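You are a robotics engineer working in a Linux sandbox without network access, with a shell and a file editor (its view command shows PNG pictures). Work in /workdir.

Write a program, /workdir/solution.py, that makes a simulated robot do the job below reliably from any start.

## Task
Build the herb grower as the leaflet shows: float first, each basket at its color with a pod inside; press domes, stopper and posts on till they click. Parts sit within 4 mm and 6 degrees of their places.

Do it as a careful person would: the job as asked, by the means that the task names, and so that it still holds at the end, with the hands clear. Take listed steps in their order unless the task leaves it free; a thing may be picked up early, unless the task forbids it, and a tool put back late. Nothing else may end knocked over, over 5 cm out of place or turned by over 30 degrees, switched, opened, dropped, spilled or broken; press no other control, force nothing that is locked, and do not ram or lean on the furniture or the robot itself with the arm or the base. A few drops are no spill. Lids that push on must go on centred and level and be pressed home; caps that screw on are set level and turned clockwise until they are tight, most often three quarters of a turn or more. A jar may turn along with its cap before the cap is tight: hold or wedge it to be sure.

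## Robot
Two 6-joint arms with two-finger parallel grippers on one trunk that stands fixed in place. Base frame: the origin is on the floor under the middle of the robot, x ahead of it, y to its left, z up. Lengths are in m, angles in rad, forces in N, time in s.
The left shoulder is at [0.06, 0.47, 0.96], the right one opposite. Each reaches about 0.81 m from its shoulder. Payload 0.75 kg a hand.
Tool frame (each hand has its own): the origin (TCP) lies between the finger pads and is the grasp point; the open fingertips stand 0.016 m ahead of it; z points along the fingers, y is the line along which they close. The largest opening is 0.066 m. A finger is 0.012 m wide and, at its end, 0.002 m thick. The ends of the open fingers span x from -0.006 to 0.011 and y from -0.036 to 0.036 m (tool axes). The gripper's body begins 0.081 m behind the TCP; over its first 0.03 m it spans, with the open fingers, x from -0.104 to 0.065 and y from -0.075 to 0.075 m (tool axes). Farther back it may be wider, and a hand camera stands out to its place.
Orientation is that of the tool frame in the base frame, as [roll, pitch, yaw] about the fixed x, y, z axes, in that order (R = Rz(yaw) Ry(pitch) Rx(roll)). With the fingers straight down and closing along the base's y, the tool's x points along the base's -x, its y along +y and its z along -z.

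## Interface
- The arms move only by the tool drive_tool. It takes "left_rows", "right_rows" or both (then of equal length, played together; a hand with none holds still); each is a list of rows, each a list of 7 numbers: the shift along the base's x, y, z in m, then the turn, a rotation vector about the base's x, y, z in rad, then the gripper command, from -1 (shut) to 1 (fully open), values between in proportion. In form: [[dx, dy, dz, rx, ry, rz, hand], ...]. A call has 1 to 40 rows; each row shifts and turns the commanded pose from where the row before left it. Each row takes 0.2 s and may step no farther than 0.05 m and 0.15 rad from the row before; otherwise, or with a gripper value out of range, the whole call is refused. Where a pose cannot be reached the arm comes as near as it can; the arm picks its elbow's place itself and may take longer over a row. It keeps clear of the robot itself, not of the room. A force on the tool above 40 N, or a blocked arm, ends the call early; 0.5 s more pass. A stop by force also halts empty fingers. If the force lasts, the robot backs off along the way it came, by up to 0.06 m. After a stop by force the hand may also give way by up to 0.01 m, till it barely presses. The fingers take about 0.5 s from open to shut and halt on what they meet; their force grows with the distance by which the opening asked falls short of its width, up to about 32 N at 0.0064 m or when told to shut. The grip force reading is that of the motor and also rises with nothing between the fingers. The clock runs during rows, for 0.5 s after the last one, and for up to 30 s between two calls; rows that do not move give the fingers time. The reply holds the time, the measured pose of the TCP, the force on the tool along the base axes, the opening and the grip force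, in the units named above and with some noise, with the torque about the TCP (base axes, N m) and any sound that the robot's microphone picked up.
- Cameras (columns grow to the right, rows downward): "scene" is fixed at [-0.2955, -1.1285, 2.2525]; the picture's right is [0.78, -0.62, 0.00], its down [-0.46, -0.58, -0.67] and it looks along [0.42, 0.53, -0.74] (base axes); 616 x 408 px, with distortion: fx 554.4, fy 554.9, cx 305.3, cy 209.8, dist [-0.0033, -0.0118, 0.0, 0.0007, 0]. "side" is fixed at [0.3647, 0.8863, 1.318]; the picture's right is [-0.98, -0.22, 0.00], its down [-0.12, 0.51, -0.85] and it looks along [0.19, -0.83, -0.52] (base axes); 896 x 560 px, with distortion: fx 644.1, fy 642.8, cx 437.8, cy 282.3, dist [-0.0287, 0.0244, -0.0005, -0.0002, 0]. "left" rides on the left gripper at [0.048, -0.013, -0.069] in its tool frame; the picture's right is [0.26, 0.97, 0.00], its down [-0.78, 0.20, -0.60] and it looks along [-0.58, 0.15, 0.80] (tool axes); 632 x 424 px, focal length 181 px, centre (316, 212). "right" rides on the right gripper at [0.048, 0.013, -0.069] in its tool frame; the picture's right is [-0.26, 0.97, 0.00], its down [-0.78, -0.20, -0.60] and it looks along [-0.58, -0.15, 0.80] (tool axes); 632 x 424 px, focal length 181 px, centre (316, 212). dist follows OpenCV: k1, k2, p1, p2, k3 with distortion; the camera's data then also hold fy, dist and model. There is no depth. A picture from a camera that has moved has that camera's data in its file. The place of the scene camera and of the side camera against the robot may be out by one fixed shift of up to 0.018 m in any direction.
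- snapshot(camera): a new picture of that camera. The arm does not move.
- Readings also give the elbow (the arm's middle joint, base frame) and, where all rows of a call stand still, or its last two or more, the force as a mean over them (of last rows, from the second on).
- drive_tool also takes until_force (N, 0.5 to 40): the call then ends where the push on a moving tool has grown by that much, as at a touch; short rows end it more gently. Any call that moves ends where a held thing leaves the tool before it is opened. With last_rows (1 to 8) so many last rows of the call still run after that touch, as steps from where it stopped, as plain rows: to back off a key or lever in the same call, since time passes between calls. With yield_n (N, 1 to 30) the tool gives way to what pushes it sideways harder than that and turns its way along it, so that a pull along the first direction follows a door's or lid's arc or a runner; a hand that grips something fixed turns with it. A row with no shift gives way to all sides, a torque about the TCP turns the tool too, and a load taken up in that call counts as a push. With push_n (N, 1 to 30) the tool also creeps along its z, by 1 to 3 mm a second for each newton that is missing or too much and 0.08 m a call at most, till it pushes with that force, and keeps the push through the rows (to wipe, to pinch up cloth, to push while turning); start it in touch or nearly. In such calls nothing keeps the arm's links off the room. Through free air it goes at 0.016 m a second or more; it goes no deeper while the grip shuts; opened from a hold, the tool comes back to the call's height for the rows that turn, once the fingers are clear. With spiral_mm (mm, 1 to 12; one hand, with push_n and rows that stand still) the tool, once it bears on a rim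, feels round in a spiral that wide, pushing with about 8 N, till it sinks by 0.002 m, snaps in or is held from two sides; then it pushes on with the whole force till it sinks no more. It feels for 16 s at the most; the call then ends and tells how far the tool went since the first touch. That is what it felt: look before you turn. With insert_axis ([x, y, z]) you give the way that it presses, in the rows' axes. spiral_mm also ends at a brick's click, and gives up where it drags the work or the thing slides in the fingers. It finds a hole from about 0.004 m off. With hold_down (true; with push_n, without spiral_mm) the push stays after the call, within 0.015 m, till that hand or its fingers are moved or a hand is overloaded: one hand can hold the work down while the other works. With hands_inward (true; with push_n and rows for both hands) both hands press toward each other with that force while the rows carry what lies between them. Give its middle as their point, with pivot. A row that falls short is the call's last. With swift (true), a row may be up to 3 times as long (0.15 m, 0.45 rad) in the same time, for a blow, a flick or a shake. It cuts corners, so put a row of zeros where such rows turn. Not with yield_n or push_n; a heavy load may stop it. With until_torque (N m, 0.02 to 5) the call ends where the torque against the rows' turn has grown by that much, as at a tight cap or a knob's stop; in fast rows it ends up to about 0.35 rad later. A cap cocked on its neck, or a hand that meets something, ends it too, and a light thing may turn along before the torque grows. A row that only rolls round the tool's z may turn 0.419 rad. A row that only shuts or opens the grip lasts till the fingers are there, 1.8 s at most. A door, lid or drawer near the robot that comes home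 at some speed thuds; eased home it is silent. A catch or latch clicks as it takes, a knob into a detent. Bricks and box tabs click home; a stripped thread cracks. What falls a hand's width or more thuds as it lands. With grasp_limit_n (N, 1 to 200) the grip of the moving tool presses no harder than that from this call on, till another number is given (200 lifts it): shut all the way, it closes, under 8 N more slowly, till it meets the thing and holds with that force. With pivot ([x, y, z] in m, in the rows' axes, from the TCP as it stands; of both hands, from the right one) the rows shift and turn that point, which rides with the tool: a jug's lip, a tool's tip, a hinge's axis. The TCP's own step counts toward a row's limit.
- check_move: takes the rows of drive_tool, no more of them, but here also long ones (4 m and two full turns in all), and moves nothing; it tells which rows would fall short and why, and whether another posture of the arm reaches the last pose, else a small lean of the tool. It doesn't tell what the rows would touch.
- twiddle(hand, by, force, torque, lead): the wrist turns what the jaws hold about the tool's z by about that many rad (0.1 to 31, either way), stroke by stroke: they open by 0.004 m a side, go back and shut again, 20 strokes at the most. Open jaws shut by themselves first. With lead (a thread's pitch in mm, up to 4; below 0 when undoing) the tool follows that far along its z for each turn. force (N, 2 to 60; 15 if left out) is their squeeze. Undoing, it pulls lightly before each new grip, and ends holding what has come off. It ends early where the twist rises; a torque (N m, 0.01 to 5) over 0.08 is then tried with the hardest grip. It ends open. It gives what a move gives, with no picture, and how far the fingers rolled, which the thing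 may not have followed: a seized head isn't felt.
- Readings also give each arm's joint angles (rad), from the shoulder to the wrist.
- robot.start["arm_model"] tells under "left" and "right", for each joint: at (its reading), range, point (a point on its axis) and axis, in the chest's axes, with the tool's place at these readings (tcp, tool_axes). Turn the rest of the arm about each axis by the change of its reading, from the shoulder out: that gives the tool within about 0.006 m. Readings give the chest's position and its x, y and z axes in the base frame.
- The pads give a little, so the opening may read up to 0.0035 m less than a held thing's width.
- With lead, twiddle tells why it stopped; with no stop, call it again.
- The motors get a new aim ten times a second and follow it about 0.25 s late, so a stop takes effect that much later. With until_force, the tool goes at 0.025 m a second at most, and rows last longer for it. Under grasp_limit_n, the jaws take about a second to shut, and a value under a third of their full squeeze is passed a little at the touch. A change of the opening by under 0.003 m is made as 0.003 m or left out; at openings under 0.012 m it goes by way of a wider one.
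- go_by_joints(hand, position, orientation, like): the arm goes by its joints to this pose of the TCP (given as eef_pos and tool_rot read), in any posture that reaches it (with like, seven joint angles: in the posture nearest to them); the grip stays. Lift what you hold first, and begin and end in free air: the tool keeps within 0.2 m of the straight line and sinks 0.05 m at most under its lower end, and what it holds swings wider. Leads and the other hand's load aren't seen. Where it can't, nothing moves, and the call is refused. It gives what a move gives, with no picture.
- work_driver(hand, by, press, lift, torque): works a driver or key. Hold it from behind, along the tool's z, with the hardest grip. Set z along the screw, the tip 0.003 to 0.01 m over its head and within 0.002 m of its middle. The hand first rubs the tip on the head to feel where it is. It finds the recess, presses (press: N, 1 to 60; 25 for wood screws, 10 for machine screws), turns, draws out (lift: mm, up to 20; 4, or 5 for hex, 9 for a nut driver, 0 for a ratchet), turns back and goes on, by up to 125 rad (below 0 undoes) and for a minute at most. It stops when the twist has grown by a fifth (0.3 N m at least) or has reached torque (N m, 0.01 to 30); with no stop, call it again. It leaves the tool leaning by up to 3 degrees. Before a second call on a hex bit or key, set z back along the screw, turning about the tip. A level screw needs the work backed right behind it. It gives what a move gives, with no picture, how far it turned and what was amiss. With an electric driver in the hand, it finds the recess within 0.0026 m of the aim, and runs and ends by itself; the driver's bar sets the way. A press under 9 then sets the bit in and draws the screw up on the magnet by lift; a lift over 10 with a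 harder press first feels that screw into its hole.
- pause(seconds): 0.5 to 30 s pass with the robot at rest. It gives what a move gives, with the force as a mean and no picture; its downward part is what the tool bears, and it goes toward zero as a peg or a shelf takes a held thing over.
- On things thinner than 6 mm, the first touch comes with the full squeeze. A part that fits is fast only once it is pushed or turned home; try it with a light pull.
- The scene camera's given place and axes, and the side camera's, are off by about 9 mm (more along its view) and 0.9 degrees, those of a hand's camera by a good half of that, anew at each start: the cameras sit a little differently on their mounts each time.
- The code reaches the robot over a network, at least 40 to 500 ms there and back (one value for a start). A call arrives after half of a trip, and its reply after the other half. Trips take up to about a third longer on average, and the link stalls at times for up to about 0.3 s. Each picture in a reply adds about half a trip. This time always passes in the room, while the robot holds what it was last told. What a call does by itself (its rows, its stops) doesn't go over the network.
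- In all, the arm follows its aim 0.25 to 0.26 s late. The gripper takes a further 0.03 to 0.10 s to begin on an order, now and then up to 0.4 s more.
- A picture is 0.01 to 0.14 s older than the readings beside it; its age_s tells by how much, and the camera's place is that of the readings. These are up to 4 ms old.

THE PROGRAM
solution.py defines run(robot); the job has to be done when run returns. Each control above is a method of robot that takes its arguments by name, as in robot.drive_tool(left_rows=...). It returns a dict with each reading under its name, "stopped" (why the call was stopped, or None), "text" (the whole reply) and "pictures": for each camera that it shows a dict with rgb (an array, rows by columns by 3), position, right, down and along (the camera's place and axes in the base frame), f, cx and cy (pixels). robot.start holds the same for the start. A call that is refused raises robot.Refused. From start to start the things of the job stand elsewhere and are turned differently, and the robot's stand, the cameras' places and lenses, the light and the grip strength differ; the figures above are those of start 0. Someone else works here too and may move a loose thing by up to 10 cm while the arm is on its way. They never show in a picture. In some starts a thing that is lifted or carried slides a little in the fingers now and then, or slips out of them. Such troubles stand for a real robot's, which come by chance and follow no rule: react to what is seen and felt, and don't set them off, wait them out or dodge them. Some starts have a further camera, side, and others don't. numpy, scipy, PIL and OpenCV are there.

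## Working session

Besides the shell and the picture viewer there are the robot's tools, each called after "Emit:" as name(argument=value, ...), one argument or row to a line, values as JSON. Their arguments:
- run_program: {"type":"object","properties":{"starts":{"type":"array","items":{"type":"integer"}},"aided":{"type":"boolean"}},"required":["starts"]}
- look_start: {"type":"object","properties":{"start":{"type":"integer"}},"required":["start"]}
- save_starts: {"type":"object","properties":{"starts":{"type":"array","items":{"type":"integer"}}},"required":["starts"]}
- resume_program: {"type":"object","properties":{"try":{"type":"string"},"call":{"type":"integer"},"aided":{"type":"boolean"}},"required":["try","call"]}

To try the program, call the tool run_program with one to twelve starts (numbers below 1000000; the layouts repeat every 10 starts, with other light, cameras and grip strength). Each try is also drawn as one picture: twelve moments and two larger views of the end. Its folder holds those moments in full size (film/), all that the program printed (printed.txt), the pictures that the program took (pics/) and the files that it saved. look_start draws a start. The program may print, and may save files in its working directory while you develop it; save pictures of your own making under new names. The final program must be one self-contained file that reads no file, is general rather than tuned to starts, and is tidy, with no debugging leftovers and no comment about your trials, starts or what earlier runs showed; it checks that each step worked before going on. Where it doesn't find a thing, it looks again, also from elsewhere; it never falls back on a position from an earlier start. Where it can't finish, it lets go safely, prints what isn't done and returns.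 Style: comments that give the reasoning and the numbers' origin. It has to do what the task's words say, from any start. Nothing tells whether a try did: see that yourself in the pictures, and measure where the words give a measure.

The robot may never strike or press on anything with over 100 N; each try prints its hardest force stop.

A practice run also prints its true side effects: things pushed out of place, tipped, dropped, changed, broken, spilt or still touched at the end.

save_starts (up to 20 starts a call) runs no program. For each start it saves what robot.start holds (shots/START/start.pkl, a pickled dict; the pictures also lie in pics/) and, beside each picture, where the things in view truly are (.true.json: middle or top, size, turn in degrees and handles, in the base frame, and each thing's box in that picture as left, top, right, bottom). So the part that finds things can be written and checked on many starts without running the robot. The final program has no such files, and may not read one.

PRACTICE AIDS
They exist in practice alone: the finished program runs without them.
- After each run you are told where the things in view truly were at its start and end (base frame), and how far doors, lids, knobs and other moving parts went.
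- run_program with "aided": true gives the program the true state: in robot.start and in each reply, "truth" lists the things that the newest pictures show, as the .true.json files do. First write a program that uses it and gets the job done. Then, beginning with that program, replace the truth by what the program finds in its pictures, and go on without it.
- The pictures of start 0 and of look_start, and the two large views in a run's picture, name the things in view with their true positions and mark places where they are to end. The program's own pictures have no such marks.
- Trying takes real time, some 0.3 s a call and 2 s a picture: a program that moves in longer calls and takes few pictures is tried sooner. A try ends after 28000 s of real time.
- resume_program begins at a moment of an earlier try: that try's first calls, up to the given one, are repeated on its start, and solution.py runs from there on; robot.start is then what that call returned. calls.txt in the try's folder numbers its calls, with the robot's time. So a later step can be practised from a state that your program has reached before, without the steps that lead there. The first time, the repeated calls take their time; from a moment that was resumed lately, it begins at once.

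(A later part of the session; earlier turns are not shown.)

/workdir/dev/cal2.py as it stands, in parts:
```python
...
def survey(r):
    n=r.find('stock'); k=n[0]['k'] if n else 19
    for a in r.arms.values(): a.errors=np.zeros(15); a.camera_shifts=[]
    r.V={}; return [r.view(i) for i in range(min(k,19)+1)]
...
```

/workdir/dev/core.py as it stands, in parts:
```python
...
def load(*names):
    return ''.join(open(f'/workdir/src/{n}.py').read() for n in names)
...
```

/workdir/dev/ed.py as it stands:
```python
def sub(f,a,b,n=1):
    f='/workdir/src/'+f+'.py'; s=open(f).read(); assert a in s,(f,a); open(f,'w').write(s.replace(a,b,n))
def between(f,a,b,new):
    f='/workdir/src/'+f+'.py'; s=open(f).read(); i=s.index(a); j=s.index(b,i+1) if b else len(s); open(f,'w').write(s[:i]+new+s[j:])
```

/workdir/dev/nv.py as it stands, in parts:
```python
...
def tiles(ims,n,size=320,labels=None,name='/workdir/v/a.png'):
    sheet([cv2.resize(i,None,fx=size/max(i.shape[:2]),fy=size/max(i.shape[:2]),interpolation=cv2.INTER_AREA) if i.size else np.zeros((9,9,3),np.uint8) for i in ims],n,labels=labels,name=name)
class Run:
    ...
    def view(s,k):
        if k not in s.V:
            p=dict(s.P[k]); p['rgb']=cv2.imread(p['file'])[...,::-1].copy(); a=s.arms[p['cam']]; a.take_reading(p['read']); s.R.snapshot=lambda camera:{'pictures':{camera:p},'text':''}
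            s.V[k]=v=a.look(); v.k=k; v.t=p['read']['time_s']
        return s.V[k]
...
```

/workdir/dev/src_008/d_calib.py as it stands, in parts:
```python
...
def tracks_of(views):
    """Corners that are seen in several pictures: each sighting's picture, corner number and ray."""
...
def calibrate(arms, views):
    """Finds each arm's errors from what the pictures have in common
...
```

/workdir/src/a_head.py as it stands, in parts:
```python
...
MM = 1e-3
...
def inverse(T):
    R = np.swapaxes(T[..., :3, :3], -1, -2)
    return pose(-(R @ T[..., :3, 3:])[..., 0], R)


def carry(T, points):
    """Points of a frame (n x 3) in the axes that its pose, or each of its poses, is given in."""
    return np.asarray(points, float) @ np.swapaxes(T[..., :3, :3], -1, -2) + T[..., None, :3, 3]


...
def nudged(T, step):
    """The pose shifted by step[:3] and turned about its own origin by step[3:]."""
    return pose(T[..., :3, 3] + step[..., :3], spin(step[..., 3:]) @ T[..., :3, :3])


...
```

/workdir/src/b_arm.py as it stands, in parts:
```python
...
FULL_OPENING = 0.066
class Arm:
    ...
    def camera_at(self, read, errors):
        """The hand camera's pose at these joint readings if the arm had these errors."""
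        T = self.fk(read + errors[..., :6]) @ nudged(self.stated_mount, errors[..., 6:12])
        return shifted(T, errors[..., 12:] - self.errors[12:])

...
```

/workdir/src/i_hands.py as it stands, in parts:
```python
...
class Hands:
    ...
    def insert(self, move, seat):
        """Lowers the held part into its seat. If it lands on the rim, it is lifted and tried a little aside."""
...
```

```bash
cd /workdir; cat dev/nv.py dev/cal2.py dev/tr.py dev/d2.py; ls dev runs | head -120
```

```text
# note viewer / replay: N=Run('008_start39'); N.view(k) = View of picture k; N.show([note numbers])
import sys,os,pickle,time
sys.path.insert(0,'/workdir/dev'); sys.path.insert(0,'/workdir')
import util; from util import sheet
from core import load,FakeRobot
exec(load('a_head','b_arm','c_shape','c_parts','c_view','d_calib','e_fit','e_find','f_room','g_plan','h_eyes','i_hands'))
np.set_printoptions(precision=1,suppress=True,linewidth=200)
def say(*a): print(*[round(float(x),2) if isinstance(x,(float,np.floating)) else x for x in a])
def note(*a): pass
SHP={'trough':TROUGH,'deck':DECK,'lamp bar':LAMP,'float':FLOAT,'stopper':STOPPER,'pod':POD,'dome':DOME,'post':POST,'small tray':SMALL_TRAY,'large tray':LARGE_TRAY,'leaflet':LEAFLET}
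PT={'trough':['white'],'deck':['bamboo'],'lamp bar':['white'],'float':['cork','orange'],'stopper':['blue'],'pod':['peat'],'dome':['clear'],'post':[],'small tray':['grey','clear'],'large tray':['grey','clear','bamboo'],'leaflet':['white']}
TN={'stoneware trough':'trough','level float':'float','planting deck':'deck','peat pod':'pod','humidity dome':'dome'}
def mk(n,T): return Thing(n,SHP.get(n,BASKET),PT.get(n,[n.split()[0]]),T)
def draw(v,things,others=(),k=3,box=None):
    im=cv2.resize(v.rgb,None,fx=k,fy=k,interpolation=cv2.INTER_CUBIC); im=(255*(im/255.)**.8).astype(np.uint8)
    cs,_=cv2.findContours(cv2.resize(v.clear,None,fx=k,fy=k,interpolation=0),cv2.RETR_LIST,1); cv2.drawContours(im,cs,-1,(255,0,255),1)
    for t in things:
        p,n=v.edges(t,[*things,*others])
        if len(p)==0: continue
        uv=v.project(p)[0]; off,sure,sc=v.steps_near(p,n,1)
        for a,o,s in zip(uv,off,sure): cv2.circle(im,tuple(np.int32((a+.5)*k*8-4)),10,(0,255,0) if abs(o)<1 and s>.5 else (255,255,0) if s>.5 else (0,200,255),-1,cv2.LINE_AA,3)
    if box is not None:
        t=things[0] if box is True or isinstance(box,(int,float)) else box; m=8 if box is True or not isinstance(box,(int,float)) else box
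        uv=v.project(carry(t.pose,t.shape.skin))[0]; lo=np.clip(uv.min(0)-m,0,[600,400]).astype(int)*k; hi=np.clip(uv.max(0)+m,20,[632,424]).astype(int)*k; im=im[lo[1]:hi[1],lo[0]:hi[0]]
    return im
def tiles(ims,n,size=320,labels=None,name='/workdir/v/a.png'):
    sheet([cv2.resize(i,None,fx=size/max(i.shape[:2]),fy=size/max(i.shape[:2]),interpolation=cv2.INTER_AREA) if i.size else np.zeros((9,9,3),np.uint8) for i in ims],n,labels=labels,name=name)
class Run:
    def __init__(s,d):
        s.d=d if '/' in d else '/workdir/runs/'+d; s.L=util.calls(s.d); s.P=util.pics(s.d,load=False); s.R=FakeRobot(s.L[0][2]); s.arms={h:Arm(s.R,h) for h in('left','right')}; s.N=[]; s.V={}
        if os.path.exists(s.d+'/notes.pkl'):
            f=open(s.d+'/notes.pkl','rb')
            while True:
                try: s.N.append(pickle.load(f))
                except Exception: break
        for h,a in s.arms.items(): a.camera_shifts=[]
        for n in s.N:
            c=[k for k in range(max(0,n['pic']-25),min(n['pic']+1,len(s.P)))]
            n['k']=min(c,key=lambda k:np.abs(np.delete(s.P[k]['read'][s.P[k]['cam']+'_joint angles'],2)-n['read']).max()-1e-4*k); a=s.arms[s.P[n['k']]['cam']]; a.errors=n['errors']; a.white=n['white']
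    def view(s,k):
        if k not in s.V:
            p=dict(s.P[k]); p['rgb']=cv2.imread(p['file'])[...,::-1].copy(); a=s.arms[p['cam']]; a.take_reading(p['read']); s.R.snapshot=lambda camera:{'pictures':{camera:p},'text':''}
            s.V[k]=v=a.look(); v.k=k; v.t=p['read']['time_s']
        return s.V[k]
    def find(s,tag='',name='',t0=0,t1=1e9): return [n for n in s.N if tag in n['tag'] and t0<=n['t']<=t1 and (not name or any(name in x for x,_ in n['things'][:1]))]
    def scene(s,n):
        v=s.view(n['k']); T=[mk(*x) for x in n['things']]; O=[mk(*x) for x in n['room'] if not any(x[0]==y[0] and norm(x[1][:3,3]-y[1][:3,3])<.004 for y in n['things'])]; return v,T,O
    def pic(s,n,box=None):
        v,T,O=s.scene(n); return draw(v,T,O,box=box)
    def truth(s,k,name):
        return [t for t in s.P[k]['truth'] or [] if name.split()[0] in t['name']]
def show(items,n=4,size=380,box=None):
    tiles([r.pic(x,box) for r,x in items],n,size,[f"{r.d[-2:]} t{x['t']:.0f} k{x['k']} {x['tag']}" for r,x in items])
def tname(n): return {'trough':'stoneware trough','float':'level float','deck':'planting deck','pod':'peat pod','dome':'humidity dome'}.get(n,n.replace(' basket',' seed basket'))
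def nearest_truth(L,t):
    c=[x for x in L or [] if x['name']==tname(t.name)]
    return min(c,key=lambda x:norm(t.middle-x['centre'])) if c else None
def tcentre(t): return t.middle-(.003+.001)*t.pose[:3,2]*(t.shape is DECK)-.001*t.pose[:3,2]*(t.shape in(TROUGH,LAMP))*0
def gauge(r,arm):
    """rigid map from my frame to the true one, from all close looks of this arm"""
    A=[];B=[]
    for n in r.N:
        if n['tag'] in('inspect','hover','set down','stock') and (r.P[n['k']]['cam']==arm or n['tag']=='stock'):
            for x in (n['things'] if n['tag']!='stock' else n['room']):
                t=mk(*x); tr=nearest_truth(r.P[n['k']]['truth'] if n['tag']!='stock' else r.L[0][2]['truth'],t)
                if tr and tr['tilt']<3 and norm(t.middle-tr['centre'])<.02 and (n['tag']!='stock' or (t.middle[1]>-.05)==(arm=='left')): A.append(tcentre(t)); B.append(tr['centre'])
    A,B=np.array(A),np.array(B); m=A.mean(0); J=np.concatenate([np.tile(np.eye(3),(len(A),1,1)),np.cross(np.eye(3)[None],(A-m)[:,None]).transpose(0,2,1)],2).reshape(-1,6)
    x=np.linalg.solve(J.T@J+np.diag([0,0,0,.05,.05,.003]),J.T@(B-A).ravel()); return nudged(pose(m),x)@pose(-m),np.std((B-A).ravel()-J@x)
# offline calibration check: residuals and finger mask misfit
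import sys; sys.path.insert(0,'/workdir/dev')
from nv import *
def survey(r):
    n=r.find('stock'); k=n[0]['k'] if n else 19
    for a in r.arms.values(): a.errors=np.zeros(15); a.camera_shifts=[]
    r.V={}; return [r.view(i) for i in range(min(k,19)+1)]
def tipshift(views):
    g=np.percentile([cv2.cvtColor(v.rgb,cv2.COLOR_RGB2GRAY) for v in views],70,axis=0); dark=np.float32(g<45); v=views[0]; out=[]
    for side in(1,-1):
        uv=v.project(place(v.tool,[.001,side*v.opening/2,.016]))[0].round().astype(int); m=np.float32(v.clear==0)[uv[1]-25:uv[1]+25,uv[0]-25:uv[0]+25]
        e=cv2.matchTemplate(dark[uv[1]-40:uv[1]+40,uv[0]-40:uv[0]+40],m,cv2.TM_SQDIFF); j=np.unravel_index(e.argmin(),e.shape); out+=[j[1]-15,j[0]-15]
    return np.array(out)
if __name__=='__main__':
  for d in sys.argv[1:]:
    r=Run(d); V=survey(r); arms=list(r.arms.values()); pic,cor,rays=tracks_of(V)
    pl,res=calibrate(arms,V)
    for a in arms:
        mine=[v for v in V if v.arm is a]
        print(d,a.name[0],len(mine),'sight',np.isin(pic,[v.k for v in mine]).sum(),'res',round(res,2),'tips',tipshift(mine),'mount',a.errors[6:9]*1e3,'sd',np.sqrt((a.doubt**2).sum(1))[[3,4,5,6,7,8]]*1e3)
# trace: out.txt lines interleaved with the truth of a thing relative to a base. tr.py RUN t0 t1 thing base [grep]
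import sys,re; sys.path.insert(0,'/workdir'); import util, numpy as np
def trace(run,t0,t1,name,base,pat='',near=None):
    d='/workdir/runs/'+run; L=util.calls(d); t=0; T={}
    for nm,kw,rep in L:
        t=rep.get('time_s',t)
        if rep.get('truth'): T[round(t)]=rep['truth']
    for l in open(d+'/out.txt'):
        m=re.match(r'(\d+) ',l)
        if not m or not t0<=int(m[1])<=t1 or not re.search(pat,l): continue
        tr=T.get(int(m[1]),[]); B=[x for x in tr if base in x['name']]; A=[x for x in tr if name in x['name']]; s=''
        if A and B:
            a,b=min(((a,b) for a in A for b in B),key=lambda p:np.linalg.norm(np.subtract(p[0]['centre'],p[1]['centre'])+(1 if near is None else 0)*0)) if near is None else (min(A,key=lambda a:np.linalg.norm(np.subtract(a['centre'][:2],near))),B[0])
            y=np.radians(b['yaw']); v=np.subtract(a['centre'],b['centre'])*1000; c,sn=np.cos(y),np.sin(y)
            s=f"TRUE {c*v[0]+sn*v[1]:.1f} {-sn*v[0]+c*v[1]:.1f} {v[2]:.0f} yaw {(a['yaw']-b['yaw']+180)%360-180:.0f} tilt {a['tilt']} z{[round(z*1000) for z in a['foot_top_z']]}" if name in('deck','lamp') else f"TRUE {v.round()} tilt {a['tilt']} at {np.round(np.array(a['centre'])*1000)}"
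        print(l.strip()[:125],' ',s)
if __name__=='__main__':
    a=sys.argv; trace(a[1],int(a[2]),int(a[3]),a[4],a[5],a[6] if len(a)>6 else '',eval(a[7]) if len(a)>7 else None)
# take_stock on recorded surveys: d2.py 008_start33 ...
from nv import *
exec(load('j_job').replace("note('stock'","#"))
for d in sys.argv[1:]:
    r=Run(d); j=Job(r.R); r.arms={a.name:a for a in j.arms}; out=[]; import nv; nv.say=say=lambda *a:out.append(a)
    n=next(k for k,p in enumerate(r.P+[{'cam':'left'}]) if k>12 and p['cam']=='left' or k==20); c=iter([[r.view(k) for k in range(n)]])
    def sv():
        try: return next(c)
        except StopIteration: raise Trouble('needs a second survey')
    j.eyes.survey=sv; j.hands.rise=lambda *a:0; t=time.time()
    try: j.take_stock(); msg=''
    except Trouble as e: msg=str(e)+str([(a[1],round(a[2],2),round(a[3],2),a[4].round()) for a in out if 'weak' in a[0]][:4])
    T=r.L[0][2].get('truth'); bad=[]
    for t_ in j.room.things:
        x=nearest_truth(T,t_)
        if x and (norm(tcentre(t_)-x['centre'])>.012 or t_.shape.round and abs(lean_of(t_.pose)/DEG-x['tilt'])>12): bad.append((t_.name,((tcentre(t_)-x['centre'])*1000).round(),round(lean_of(t_.pose)/DEG),x['tilt']))
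    L=sorted([(round(a[2]*(a[3]+.2),2),a[1]) for a in out if a[0]=='locate'])[:3]
    print(d,f'{time.time()-t:.0f}s',len(j.room.things),msg,'low',[(float(a),b) for a,b in L],'stopper lean',j.stopper.pose is not None and round(lean_of(j.stopper.pose)/DEG),bad,flush=True)
dev:
c1.py
c2.py
cal1.py
cal2.py
core.py
d1.py
d2.py
dim2.py
dim3.py
dims.json
dims.py
dims2.py
dims3.py
dims_out.json
dims_poses.pkl
e1.py
e2.py
e3.py
e4.py
ed.py
f1.py
fake.py
fake2.py
kin2.py
leaf.py
m1.py
m2.py
map.py
mkset.py
mkset2.py
nv.py
o1.py
o2.py
o3.py
p1.py
p2.py
p3.py
p4.py
p5.py
p6.py
p7.py
p8.py
per.py
r1.py
r2.py
r3.py
r4.py
r5.py
rect.py
s1.py
servo2.py
servo3.py
slip.py
src_008
sv.py
t32.py
t33.py
t34.py
t35.py
tr.py
yellow.pkl

runs:
002_start0
003_start0
004_start0
005_start0
006_start0
006_start1
006_start2
006_start8
007_start20
007_start21
007_start22
007_start23
007_start24
007_start25
007_start26
007_start27
007_start28
007_start29
008_start30
008_start31
008_start32
008_start33
008_start34
008_start35
008_start36
008_start37
008_start38
008_start39
009_start30
009_start31
009_start32
009_start33
009_start34
009_start35
009_start36
009_start37
009_start38
009_start39
```

```bash
cd /workdir; time python dev/cal2.py 009_start3{0,1,2,3,4,5,6,7,8,9} 2>&1 | tail -22
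```

```text
009_start30 l 10 sight 777 res 0.16 tips [ 3  3 -4  2] mount [-1.3  2.8 -7.8] sd [0.7 3.1 8.8 0.5 0.6 0.9]
009_start30 r 10 sight 167 res 0.16 tips [10  3  6  3] mount [-0.9 -1.1 -4.2] sd [ 3.3  7.9 10.2  2.3  2.9  3.2]
009_start31 l 10 sight 607 res 0.14 tips [ 3  2 -2  0] mount [-1.7  3.   5.1] sd [1.1 3.6 9.  0.6 0.6 1. ]
009_start31 r 10 sight 461 res 0.14 tips [ 6  3 -1  3] mount [-0.6  4.1 -1.8] sd [1.4 5.  9.  1.2 0.9 1.4]
009_start32 l 10 sight 583 res 0.15 tips [ 3  2 -2  1] mount [-4.1  2.6 -0.1] sd [1.5 4.9 8.9 0.6 0.6 1. ]
009_start32 r 10 sight 493 res 0.15 tips [ 4  5 -2  5] mount [-3.5  0.3 -1. ] sd [0.9 3.2 9.  1.3 1.6 1.8]
009_start33 l 10 sight 587 res 0.14 tips [ 4  2 -2  1] mount [-2.9  1.4 -3.1] sd [0.8 4.1 9.  0.7 0.8 1.4]
009_start33 r 10 sight 731 res 0.14 tips [ 6  2 -2  5] mount [-5.  -1.   6.8] sd [1.1 3.9 9.  0.8 0.7 2. ]
009_start34 l 10 sight 679 res 0.14 tips [ 4  1 -3 -1] mount [-3.9  5.3  9.5] sd [0.8 3.3 8.9 0.7 0.6 1.1]
009_start34 r 10 sight 337 res 0.14 tips [ 3  2 -2  3] mount [3.  7.1 0. ] sd [1.8 5.  9.4 1.3 1.1 2.2]
009_start35 l 10 sight 446 res 0.14 tips [ 4  0 -2 -1] mount [-7.8 -0.6  7.7] sd [1.2 3.8 8.9 0.6 0.6 1.2]
009_start35 r 10 sight 350 res 0.14 tips [ 5  9 -2  9] mount [-3.3 -6.   6.9] sd [1.  4.7 9.1 1.  1.5 2.3]
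009_start36 l 10 sight 592 res 0.14 tips [ 4  3 -2  1] mount [ 4.1 -1.   0.8] sd [0.8 4.  8.9 0.7 0.8 1.3]
009_start36 r 10 sight 300 res 0.14 tips [ 2  7 -3  7] mount [-2.7 -1.2  1.1] sd [1.9 6.5 9.5 2.  2.1 2.6]
009_start37 l 10 sight 859 res 0.13 tips [ 4  1 -2 -1] mount [-9.5  0.9 11.2] sd [0.7 3.1 8.8 0.7 0.7 1.1]
009_start37 r 10 sight 504 res 0.13 tips [ 3  3 -3  4] mount [-2.6 -0.9 -7.5] sd [1.2 3.9 9.  0.8 0.8 2. ]
009_start38 l 10 sight 380 res 0.13 tips [ 2 -1 -2 -4] mount [-8.1  2.2  3.4] sd [0.9 4.4 9.1 1.3 1.2 1.7]
009_start38 r 10 sight 406 res 0.13 tips [ 2  2 -3  3] mount [0.9 2.7 1.4] sd [2.1 5.2 9.3 1.3 1.2 2.7]
009_start39 l 10 sight 1157 res 0.15 tips [ 4  2 -3  0] mount [-1.3 -0.8 -0.1] sd [0.6 2.4 8.8 0.4 0.5 0.8]
009_start39 r 10 sight 476 res 0.15 tips [ 3 -1  0 -1] mount [-1.3 -0.8  1.8] sd [1.1 3.7 9.1 1.  1.2 2.3]
real	0m46.199s
user	1m10.592s
sys	0m4.882s
```

```bash
cd /workdir; cat > dev/tip1.py <<'E'
from cal2 import *
ims=[];lab=[]
for d in ['009_start30','009_start35','009_start39']:
    r=Run(d); V=survey(r)
    for a in r.arms.values():
        mine=[v for v in V if v.arm is a]
        g=np.percentile([v.rgb for v in mine],80,axis=0).astype(np.uint8); g=(255*(g/255.)**.5).astype(np.uint8)
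        ims.append(g[150:424,120:560]); lab.append(d[-2:]+a.name)
tiles(ims,2,800,lab)
E
python dev/tip1.py
```

```text
(no output)
```

View /workdir/v/a.png

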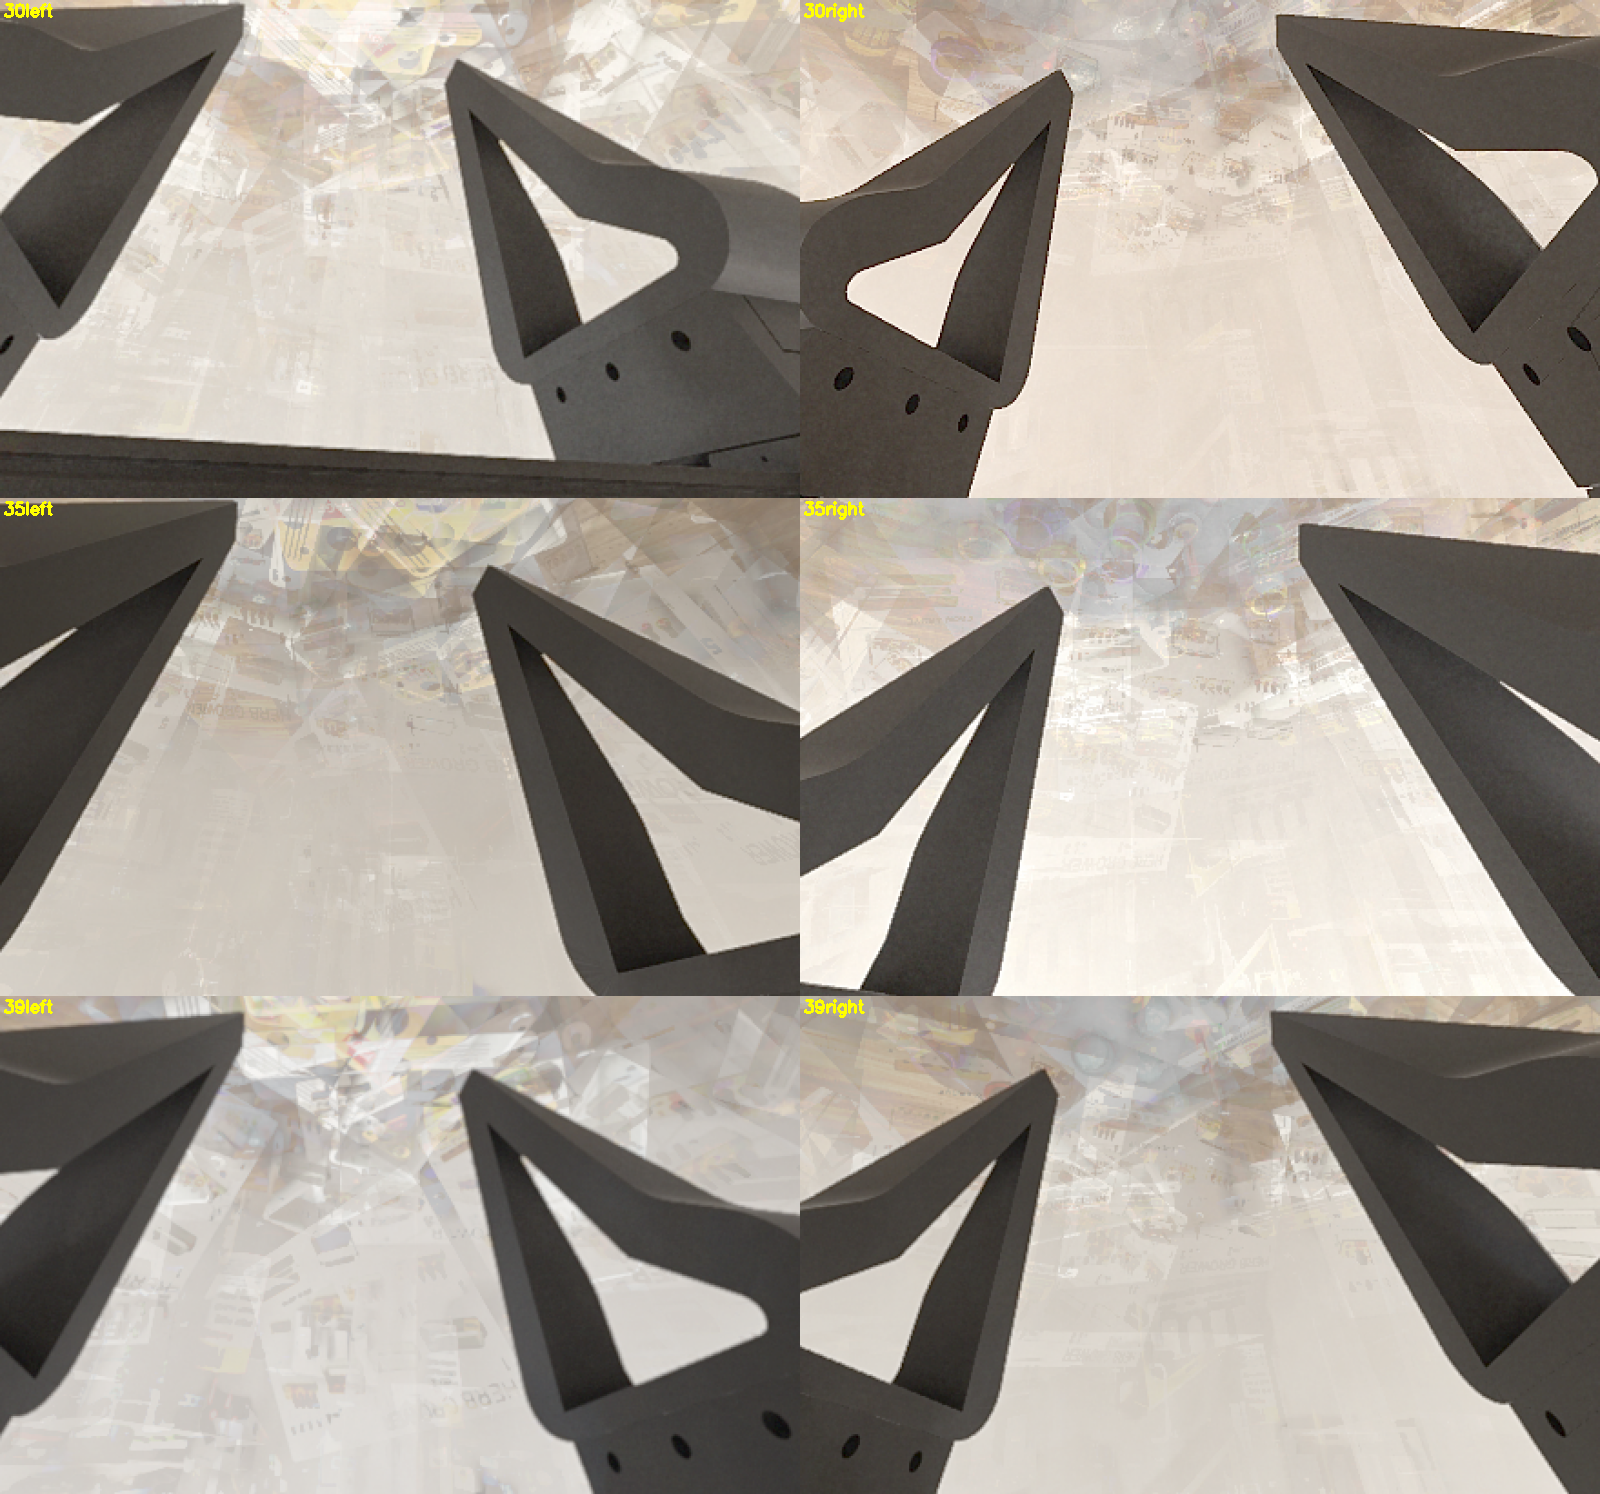

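```bash
cd /workdir; cat > dev/tip2.py <<'E'
from cal2 import *
import pickle
out=[]
for d in [f'009_start3{k}' for k in range(10)]+[f'007_start2{k}' for k in range(10)]:
    try:
        r=Run(d); V=survey(r); arms=list(r.arms.values()); V=[v for v in V if v.opening>.064]
        calibrate(arms,V)
    except Exception as e: print(d,'fail',repr(e)[:80]); continue
    for a in arms:
        mine=[v for v in V if v.arm is a]
        if len(mine)<5: continue
        g=np.percentile([cv2.cvtColor(v.rgb,cv2.COLOR_RGB2GRAY) for v in mine],80,axis=0)
        C=(a.doubt@a.doubt.T)[6:12,6:12]
        out.append(dict(d=d,side=a.side,g=g,e=a.errors[6:12],C=C,f=mine[0].f,c=mine[0].centre,M=a.stated_mount,op=[v.opening for v in mine]))
        print(d,a.name,len(mine),np.sqrt(np.diag(C))[:3]*1e3,np.mean(out[-1]['op'])*1e3,np.std(out[-1]['op'])*1e3,'grey',np.percentile(g[200:330,130:500],[5,25,40,50,60,75,95]).round())
pickle.dump(out,open('dev/tips.pkl','wb'))
E
python dev/tip2.py 2>&1 | cut -c1-150
```

```text
009_start30 left 10 [0.5 0.6 0.9] 66.00000000000001 1.3877787807814457e-14 grey [ 14.  28. 124. 169. 183. 191. 214.]
009_start30 right 10 [2.3 2.9 3.2] 66.00000000000001 1.3877787807814457e-14 grey [ 13.  23. 102. 168. 184. 194. 206.]
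009_start31 left 10 [0.6 0.6 1. ] 65.89999999999999 1.3877787807814457e-14 grey [ 12.  20.  84. 132. 151. 167. 192.]
009_start31 right 10 [1.2 0.9 1.4] 65.89999999999999 1.3877787807814457e-14 grey [ 10.  19.  30. 146. 165. 178. 197.]
009_start32 left 10 [0.6 0.6 1. ] 66.00000000000001 1.3877787807814457e-14 grey [  9.  17.  96. 121. 138. 151. 166.]
009_start32 right 10 [1.3 1.6 1.8] 66.00000000000001 1.3877787807814457e-14 grey [  8.  18.  47. 134. 153. 167. 190.]
009_start33 left 10 [0.7 0.8 1.4] 66.00000000000001 1.3877787807814457e-14 grey [  7.  14.  96. 125. 141. 150. 171.]
009_start33 right 10 [0.8 0.7 2. ] 66.00000000000001 1.3877787807814457e-14 grey [  9.  19. 107. 138. 154. 163. 180.]
009_start34 left 10 [0.7 0.6 1.1] 66.00000000000001 1.3877787807814457e-14 grey [ 15.  25. 136. 169. 180. 192. 227.]
009_start34 right 10 [1.3 1.1 2.2] 66.00000000000001 1.3877787807814457e-14 grey [  9.  20.  25. 136. 156. 170. 185.]
009_start35 left 10 [0.6 0.6 1.2] 66.00000000000001 1.3877787807814457e-14 grey [  9.  16.  92. 121. 136. 146. 158.]
009_start35 right 10 [1.  1.5 2.3] 66.00000000000001 1.3877787807814457e-14 grey [ 16.  26. 130. 163. 189. 206. 231.]
009_start36 left 10 [0.7 0.8 1.3] 66.10000000000002 1.3877787807814457e-14 grey [ 10.  19.  27. 136. 148. 163. 195.]
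009_start36 right 10 [2.  2.1 2.6] 66.10000000000002 1.3877787807814457e-14 grey [ 14.  22.  31. 146. 160. 175. 188.]
009_start37 left 10 [0.7 0.7 1.1] 66.00000000000001 1.3877787807814457e-14 grey [  6.  12.  88. 108. 114. 119. 144.]
009_start37 right 10 [0.8 0.8 2. ] 66.00000000000001 1.3877787807814457e-14 grey [  9.  15. 107. 142. 156. 163. 176.]
009_start38 left 10 [1.3 1.2 1.7] 66.00000000000001 1.3877787807814457e-14 grey [  9.  15. 111. 135. 146. 154. 179.]
009_start38 right 10 [1.3 1.2 2.7] 66.00000000000001 1.3877787807814457e-14 grey [  5.   9.  15.  93. 107. 117. 129.]
009_start39 left 10 [0.4 0.5 0.8] 66.10000000000002 1.3877787807814457e-14 grey [ 10.  18.  62. 146. 160. 174. 190.]
009_start39 right 10 [1.  1.2 2.3] 66.10000000000002 1.3877787807814457e-14 grey [ 10.  17.  87. 138. 156. 169. 183.]
007_start20 left 10 [0.4 0.5 0.7] 65.89999999999999 1.3877787807814457e-14 grey [ 11.  20.  44. 138. 155. 165. 184.]
007_start20 right 10 [2.6 3.7 2.9] 65.89999999999999 1.3877787807814457e-14 grey [  8.  18.  24. 135. 156. 169. 183.]
007_start21 left 10 [0.4 0.6 0.8] 65.89999999999999 1.3877787807814457e-14 grey [ 18.  31.  81. 172. 194. 209. 227.]
007_start21 right 10 [0.8 1.2 2. ] 65.89999999999999 1.3877787807814457e-14 grey [ 14.  23.  36. 158. 174. 185. 204.]
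007_start22 left 10 [0.5 0.6 0.9] 66.00000000000001 1.3877787807814457e-14 grey [ 20.  38.  87. 164. 183. 193. 209.]
007_start22 right 10 [1.2 1.7 1.8] 66.00000000000001 1.3877787807814457e-14 grey [ 17.  24.  43. 132. 147. 158. 181.]
007_start23 left 10 [0.7 0.7 1.2] 66.00000000000001 1.3877787807814457e-14 grey [ 11.  20.  30. 130. 154. 166. 188.]
007_start23 right 10 [0.9 1.  2.1] 66.00000000000001 1.3877787807814457e-14 grey [  9.  16.  24. 119. 136. 146. 157.]
007_start24 left 10 [0.8 0.8 1.5] 66.00000000000001 1.3877787807814457e-14 grey [ 13.  26.  34. 150. 168. 181. 218.]
007_start24 right 10 [1.8 2.3 2.9] 66.00000000000001 1.3877787807814457e-14 grey [ 10.  17.  26. 129. 143. 153. 171.]
007_start25 left 10 [0.6 0.7 1.3] 66.00000000000001 1.3877787807814457e-14 grey [ 10.  18.  24. 116. 136. 153. 167.]
007_start25 right 10 [0.6 0.7 1.7] 66.00000000000001 1.3877787807814457e-14 grey [ 13.  22.  33. 148. 173. 188. 206.]
007_start26 left 10 [0.9 1.  1.3] 66.00000000000001 1.3877787807814457e-14 grey [ 13.  21.  31. 142. 161. 173. 204.]
007_start26 right 10 [0.9 0.9 1.7] 66.00000000000001 1.3877787807814457e-14 grey [ 10.  19.  27. 133. 152. 171. 183.]
007_start27 left 10 [1.3 1.  2. ] 65.89999999999999 1.3877787807814457e-14 grey [  7.  15.  36. 141. 153. 161. 197.]
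007_start27 right 10 [1.  1.3 2.1] 65.89999999999999 1.3877787807814457e-14 grey [  7.  13. 108. 128. 141. 148. 165.]
007_start28 left 10 [0.6 0.7 1. ] 65.89999999999999 1.3877787807814457e-14 grey [ 13.  23. 130. 167. 180. 192. 209.]
007_start28 right 10 [1.3 1.3 2.4] 65.89999999999999 1.3877787807814457e-14 grey [ 12.  19. 122. 156. 174. 184. 196.]
007_start29 left 10 [0.5 0.6 0.9] 66.00000000000001 1.3877787807814457e-14 grey [ 10.  18.  23. 126. 142. 155. 176.]
007_start29 right 10 [2.4 2.7 3.2] 66.00000000000001 1.3877787807814457e-14 grey [  9.  17.  24. 124. 148. 162. 181.]
```

```bash
cd /workdir; cat > dev/tip3.py <<'E'
from nv import *
import pickle
from scipy.optimize import least_squares
from scipy.ndimage import map_coordinates
D=pickle.load(open('dev/tips.pkl','rb'))
def sdf(g):
    dark=np.uint8(g<0.4*np.percentile(g,75))
    n,lab,st,_=cv2.connectedComponentsWithStats(1-dark); out=np.uint8(lab==1+st[1:,4].argmax())
    return cv2.GaussianBlur(cv2.distanceTransform(out,2,5)-cv2.distanceTransform(1-out,2,5)+.5-out,(0,0),.8)
for d in D: d['s']=sdf(d['g']); d['W']=np.linalg.inv(np.linalg.cholesky(d['C']))
def pts(p):
    A=np.array([p[0],p[1],-25]);B=np.array(p[2:5]);C=np.array(p[5:8]);C2=np.array(p[8:11]);E=np.array([p[11],p[12],-8])
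    t=np.linspace(.05,1,8)[:,None]
    return np.vstack([B+(A-B)*t,B+(C-B)*np.array([.25,.5,.75])[:,None],C2+(E-C2)*t])
def res1(d,P,e):
    T=nudged(d['M'],e); Q=np.vstack([(P+[0,33,0])*[1,s,1]*MM for s in(1,-1)]); L=(Q-T[:3,3])@T[:3,:3]; uv=d['c']+d['f']*L[:,:2]/L[:,2:]
    return map_coordinates(d['s'],uv[:,::-1].T,order=1,mode='nearest')
p0=np.array([-21,0,-4.5,0,16,6.5,1,16,6.5,2,16,14,9]);ps=np.array([5,.3,2,.3,.6,2,1,.6,2,1,.6,5,5])
def F(x):
    P=pts(x[:13]); r=[(x[:13]-p0)/ps]
    for d,e in zip(D,x[13:].reshape(-1,6)): r+= [res1(d,P,e*1e-3)/1.0,d['W']@(e*1e-3-d['e'])]
    return np.concatenate(r)
x=np.r_[p0,np.concatenate([d['e']*1e3 for d in D])]
from scipy.sparse import lil_matrix
m=38+6; S=lil_matrix((13+m*len(D),len(x)),dtype=int); S[:,:13]=1
for i in range(len(D)): S[13+m*i:13+m*i+m,13+6*i:19+6*i]=1
s=least_squares(F,x,jac_sparsity=S,loss='soft_l1',f_scale=2,diff_step=None,x_scale=1,max_nfev=60,method='trf')
x=s.x; print(x[:13].round(2).tolist(),s.cost); P=pts(x[:13]); R=np.array([res1(d,P,e*1e-3) for d,e in zip(D,x[13:].reshape(-1,6))])
np.set_printoptions(precision=2)
print('mean',R.mean(0)); print('sd',R.std(0))
E=x[13:].reshape(-1,6); dd=E-np.array([d['e']*1e3 for d in D]); sd=np.array([np.sqrt(np.diag(d['C']))*1e3 for d in D]); L=np.array([d['side']==1 for d in D])
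for m_ in(L,~L): print('mount mean',E[m_].mean(0),'sd',E[m_].std(0),'\n diff mean',dd[m_].mean(0),'sd',dd[m_].std(0),'z',(dd/sd)[m_].std(0))
E
time python dev/tip3.py
```

```text
[-15.0, 3.52, -0.96, -0.31, 15.08, 4.71, -0.24, 15.19, 8.08, 1.98, 16.09, 13.01, 12.32] 115.87523626984097
mean [-0.04  0.01  0.    0.03  0.04  0.02  0.01 -0.04 -0.02 -0.02  0.01  0.05  0.05 -0.02  0.04 -0.01  0.01  0.02  0.06 -0.03 -0.03 -0.01  0.02  0.07  0.03  0.04 -0.02 -0.    0.01  0.01 -0.04 -0.02  0.04
 -0.01 -0.02 -0.03 -0.02  0.  ]
sd [0.18 0.23 0.2  0.23 0.19 0.2  0.22 0.24 0.3  0.24 0.27 0.26 0.28 0.2  0.26 0.28 0.23 0.34 0.34 0.23 0.19 0.24 0.17 0.18 0.19 0.22 0.2  0.34 0.39 0.41 0.29 0.27 0.28 0.27 0.3  0.31 0.3  0.3 ]
mount mean [-2.06  0.29  1.89 -0.44 -1.04 -1.56] sd [4.8  2.43 4.38 5.6  6.97 3.33] 
 diff mean [-0.24  0.09 -0.3   0.37  0.32 -0.98] sd [0.41 0.39 0.83 0.71 0.76 3.21] z [0.57 0.59 0.7  0.56 0.51 0.37]
mount mean [ 0.14  0.27 -0.08 -2.24  0.28 -0.1 ] sd [3.9  3.12 5.26 5.37 6.02 1.94] 
 diff mean [ 0.69 -0.31  0.1  -0.58 -0.58 -0.27] sd [1.15 1.13 1.35 0.83 1.54 1.7 ] z [0.87 0.76 0.57 0.57 0.59 0.2 ]
real	0m2.369s
user	0m2.475s
sys	0m0.105s
```

```bash
cd /workdir; cp -r src dev/src_009; cat > /tmp/e.py <<'E'
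import sys; sys.path.insert(0,'dev')
from ed import *
between('d_calib','def calibrate(arms, views):','    def summed(values):','''def finger_outline(views):
    """Signed distances (pixels) from the fingers' outline: they are what stays dark in all pictures."""
    grey = np.percentile([cv2.cvtColor(view.rgb, cv2.COLOR_RGB2GRAY) for view in views], 80, axis=0)
    _, patches, sizes, _ = cv2.connectedComponentsWithStats(np.uint8(grey > 0.4 * np.percentile(grey, 75)))
    around = np.uint8(patches == 1 + sizes[1:, cv2.CC_STAT_AREA].argmax())
    away = cv2.distanceTransform(around, cv2.DIST_L2, 5) - cv2.distanceTransform(1 - around, cv2.DIST_L2, 5)
    return cv2.GaussianBlur(away + 0.5 - around, (0, 0), 0.8)


def calibrate(arms, views):
    """Finds each arm's errors. The outline of the open fingers tells how the camera sits on the hand,
    and what the pictures have in common tells the rest (a bundle adjustment)."""
    picture, corner, rays = tracks_of(views)
    count, f, centre = corner.max() + 1, views[0].f, views[0].centre
    reads = np.array([view.read for view in views])
    outlines = [finger_outline([view for view in views if view.arm is arm]) for arm in arms]
    blades = np.vstack([(BLADE + [0, FULL_OPENING / 2, 0]) * [1, side, 1] for side in (1, -1)])

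    def cameras(x):
        T = np.zeros((len(views), 4, 4))
        for arm, own in zip(arms, x.reshape(-1, 15)):
            mine = np.array([view.arm is arm for view in views])
            T[mine] = arm.camera_at(reads[mine], ARM_ERRORS * own)
        return T[picture]

    def off_outline(x):
        misses = []
        for arm, outline, own in zip(arms, outlines, x.reshape(-1, 15)):
            local = carry(inverse(nudged(arm.stated_mount, (ARM_ERRORS * own)[6:12])), blades)
            pixels = centres[arm] + focals[arm] * local[:, :2] / local[:, 2:]
            misses.append(map_coordinates(outline, pixels.T[::-1], order=1, mode="nearest"))
        return np.concatenate(misses)

    def summed(values):''')
E
grep -n "def between" -A14 dev/ed.py; python - <<'E'
import sys; sys.path.insert(0,'/workdir/dev')
from nv import *
r=Run('009_start30')
for k in (0,12): print(r.P[k]['cam'],r.P[k]['f'],r.P[k]['cx'],r.P[k]['cy'])
r=Run('009_start35')
for k in (0,12): print(r.P[k]['cam'],r.P[k]['f'],r.P[k]['cx'],r.P[k]['cy'])
E
```

```text
3:def between(f,a,b,new):
4-    f='/workdir/src/'+f+'.py'; s=open(f).read(); i=s.index(a); j=s.index(b,i+1) if b else len(s); open(f,'w').write(s[:i]+new+s[j:])
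left 180.6 316.0 212.0
right 180.6 316.0 212.0
left 180.6 316.0 212.0
right 180.6 316.0 212.0
```

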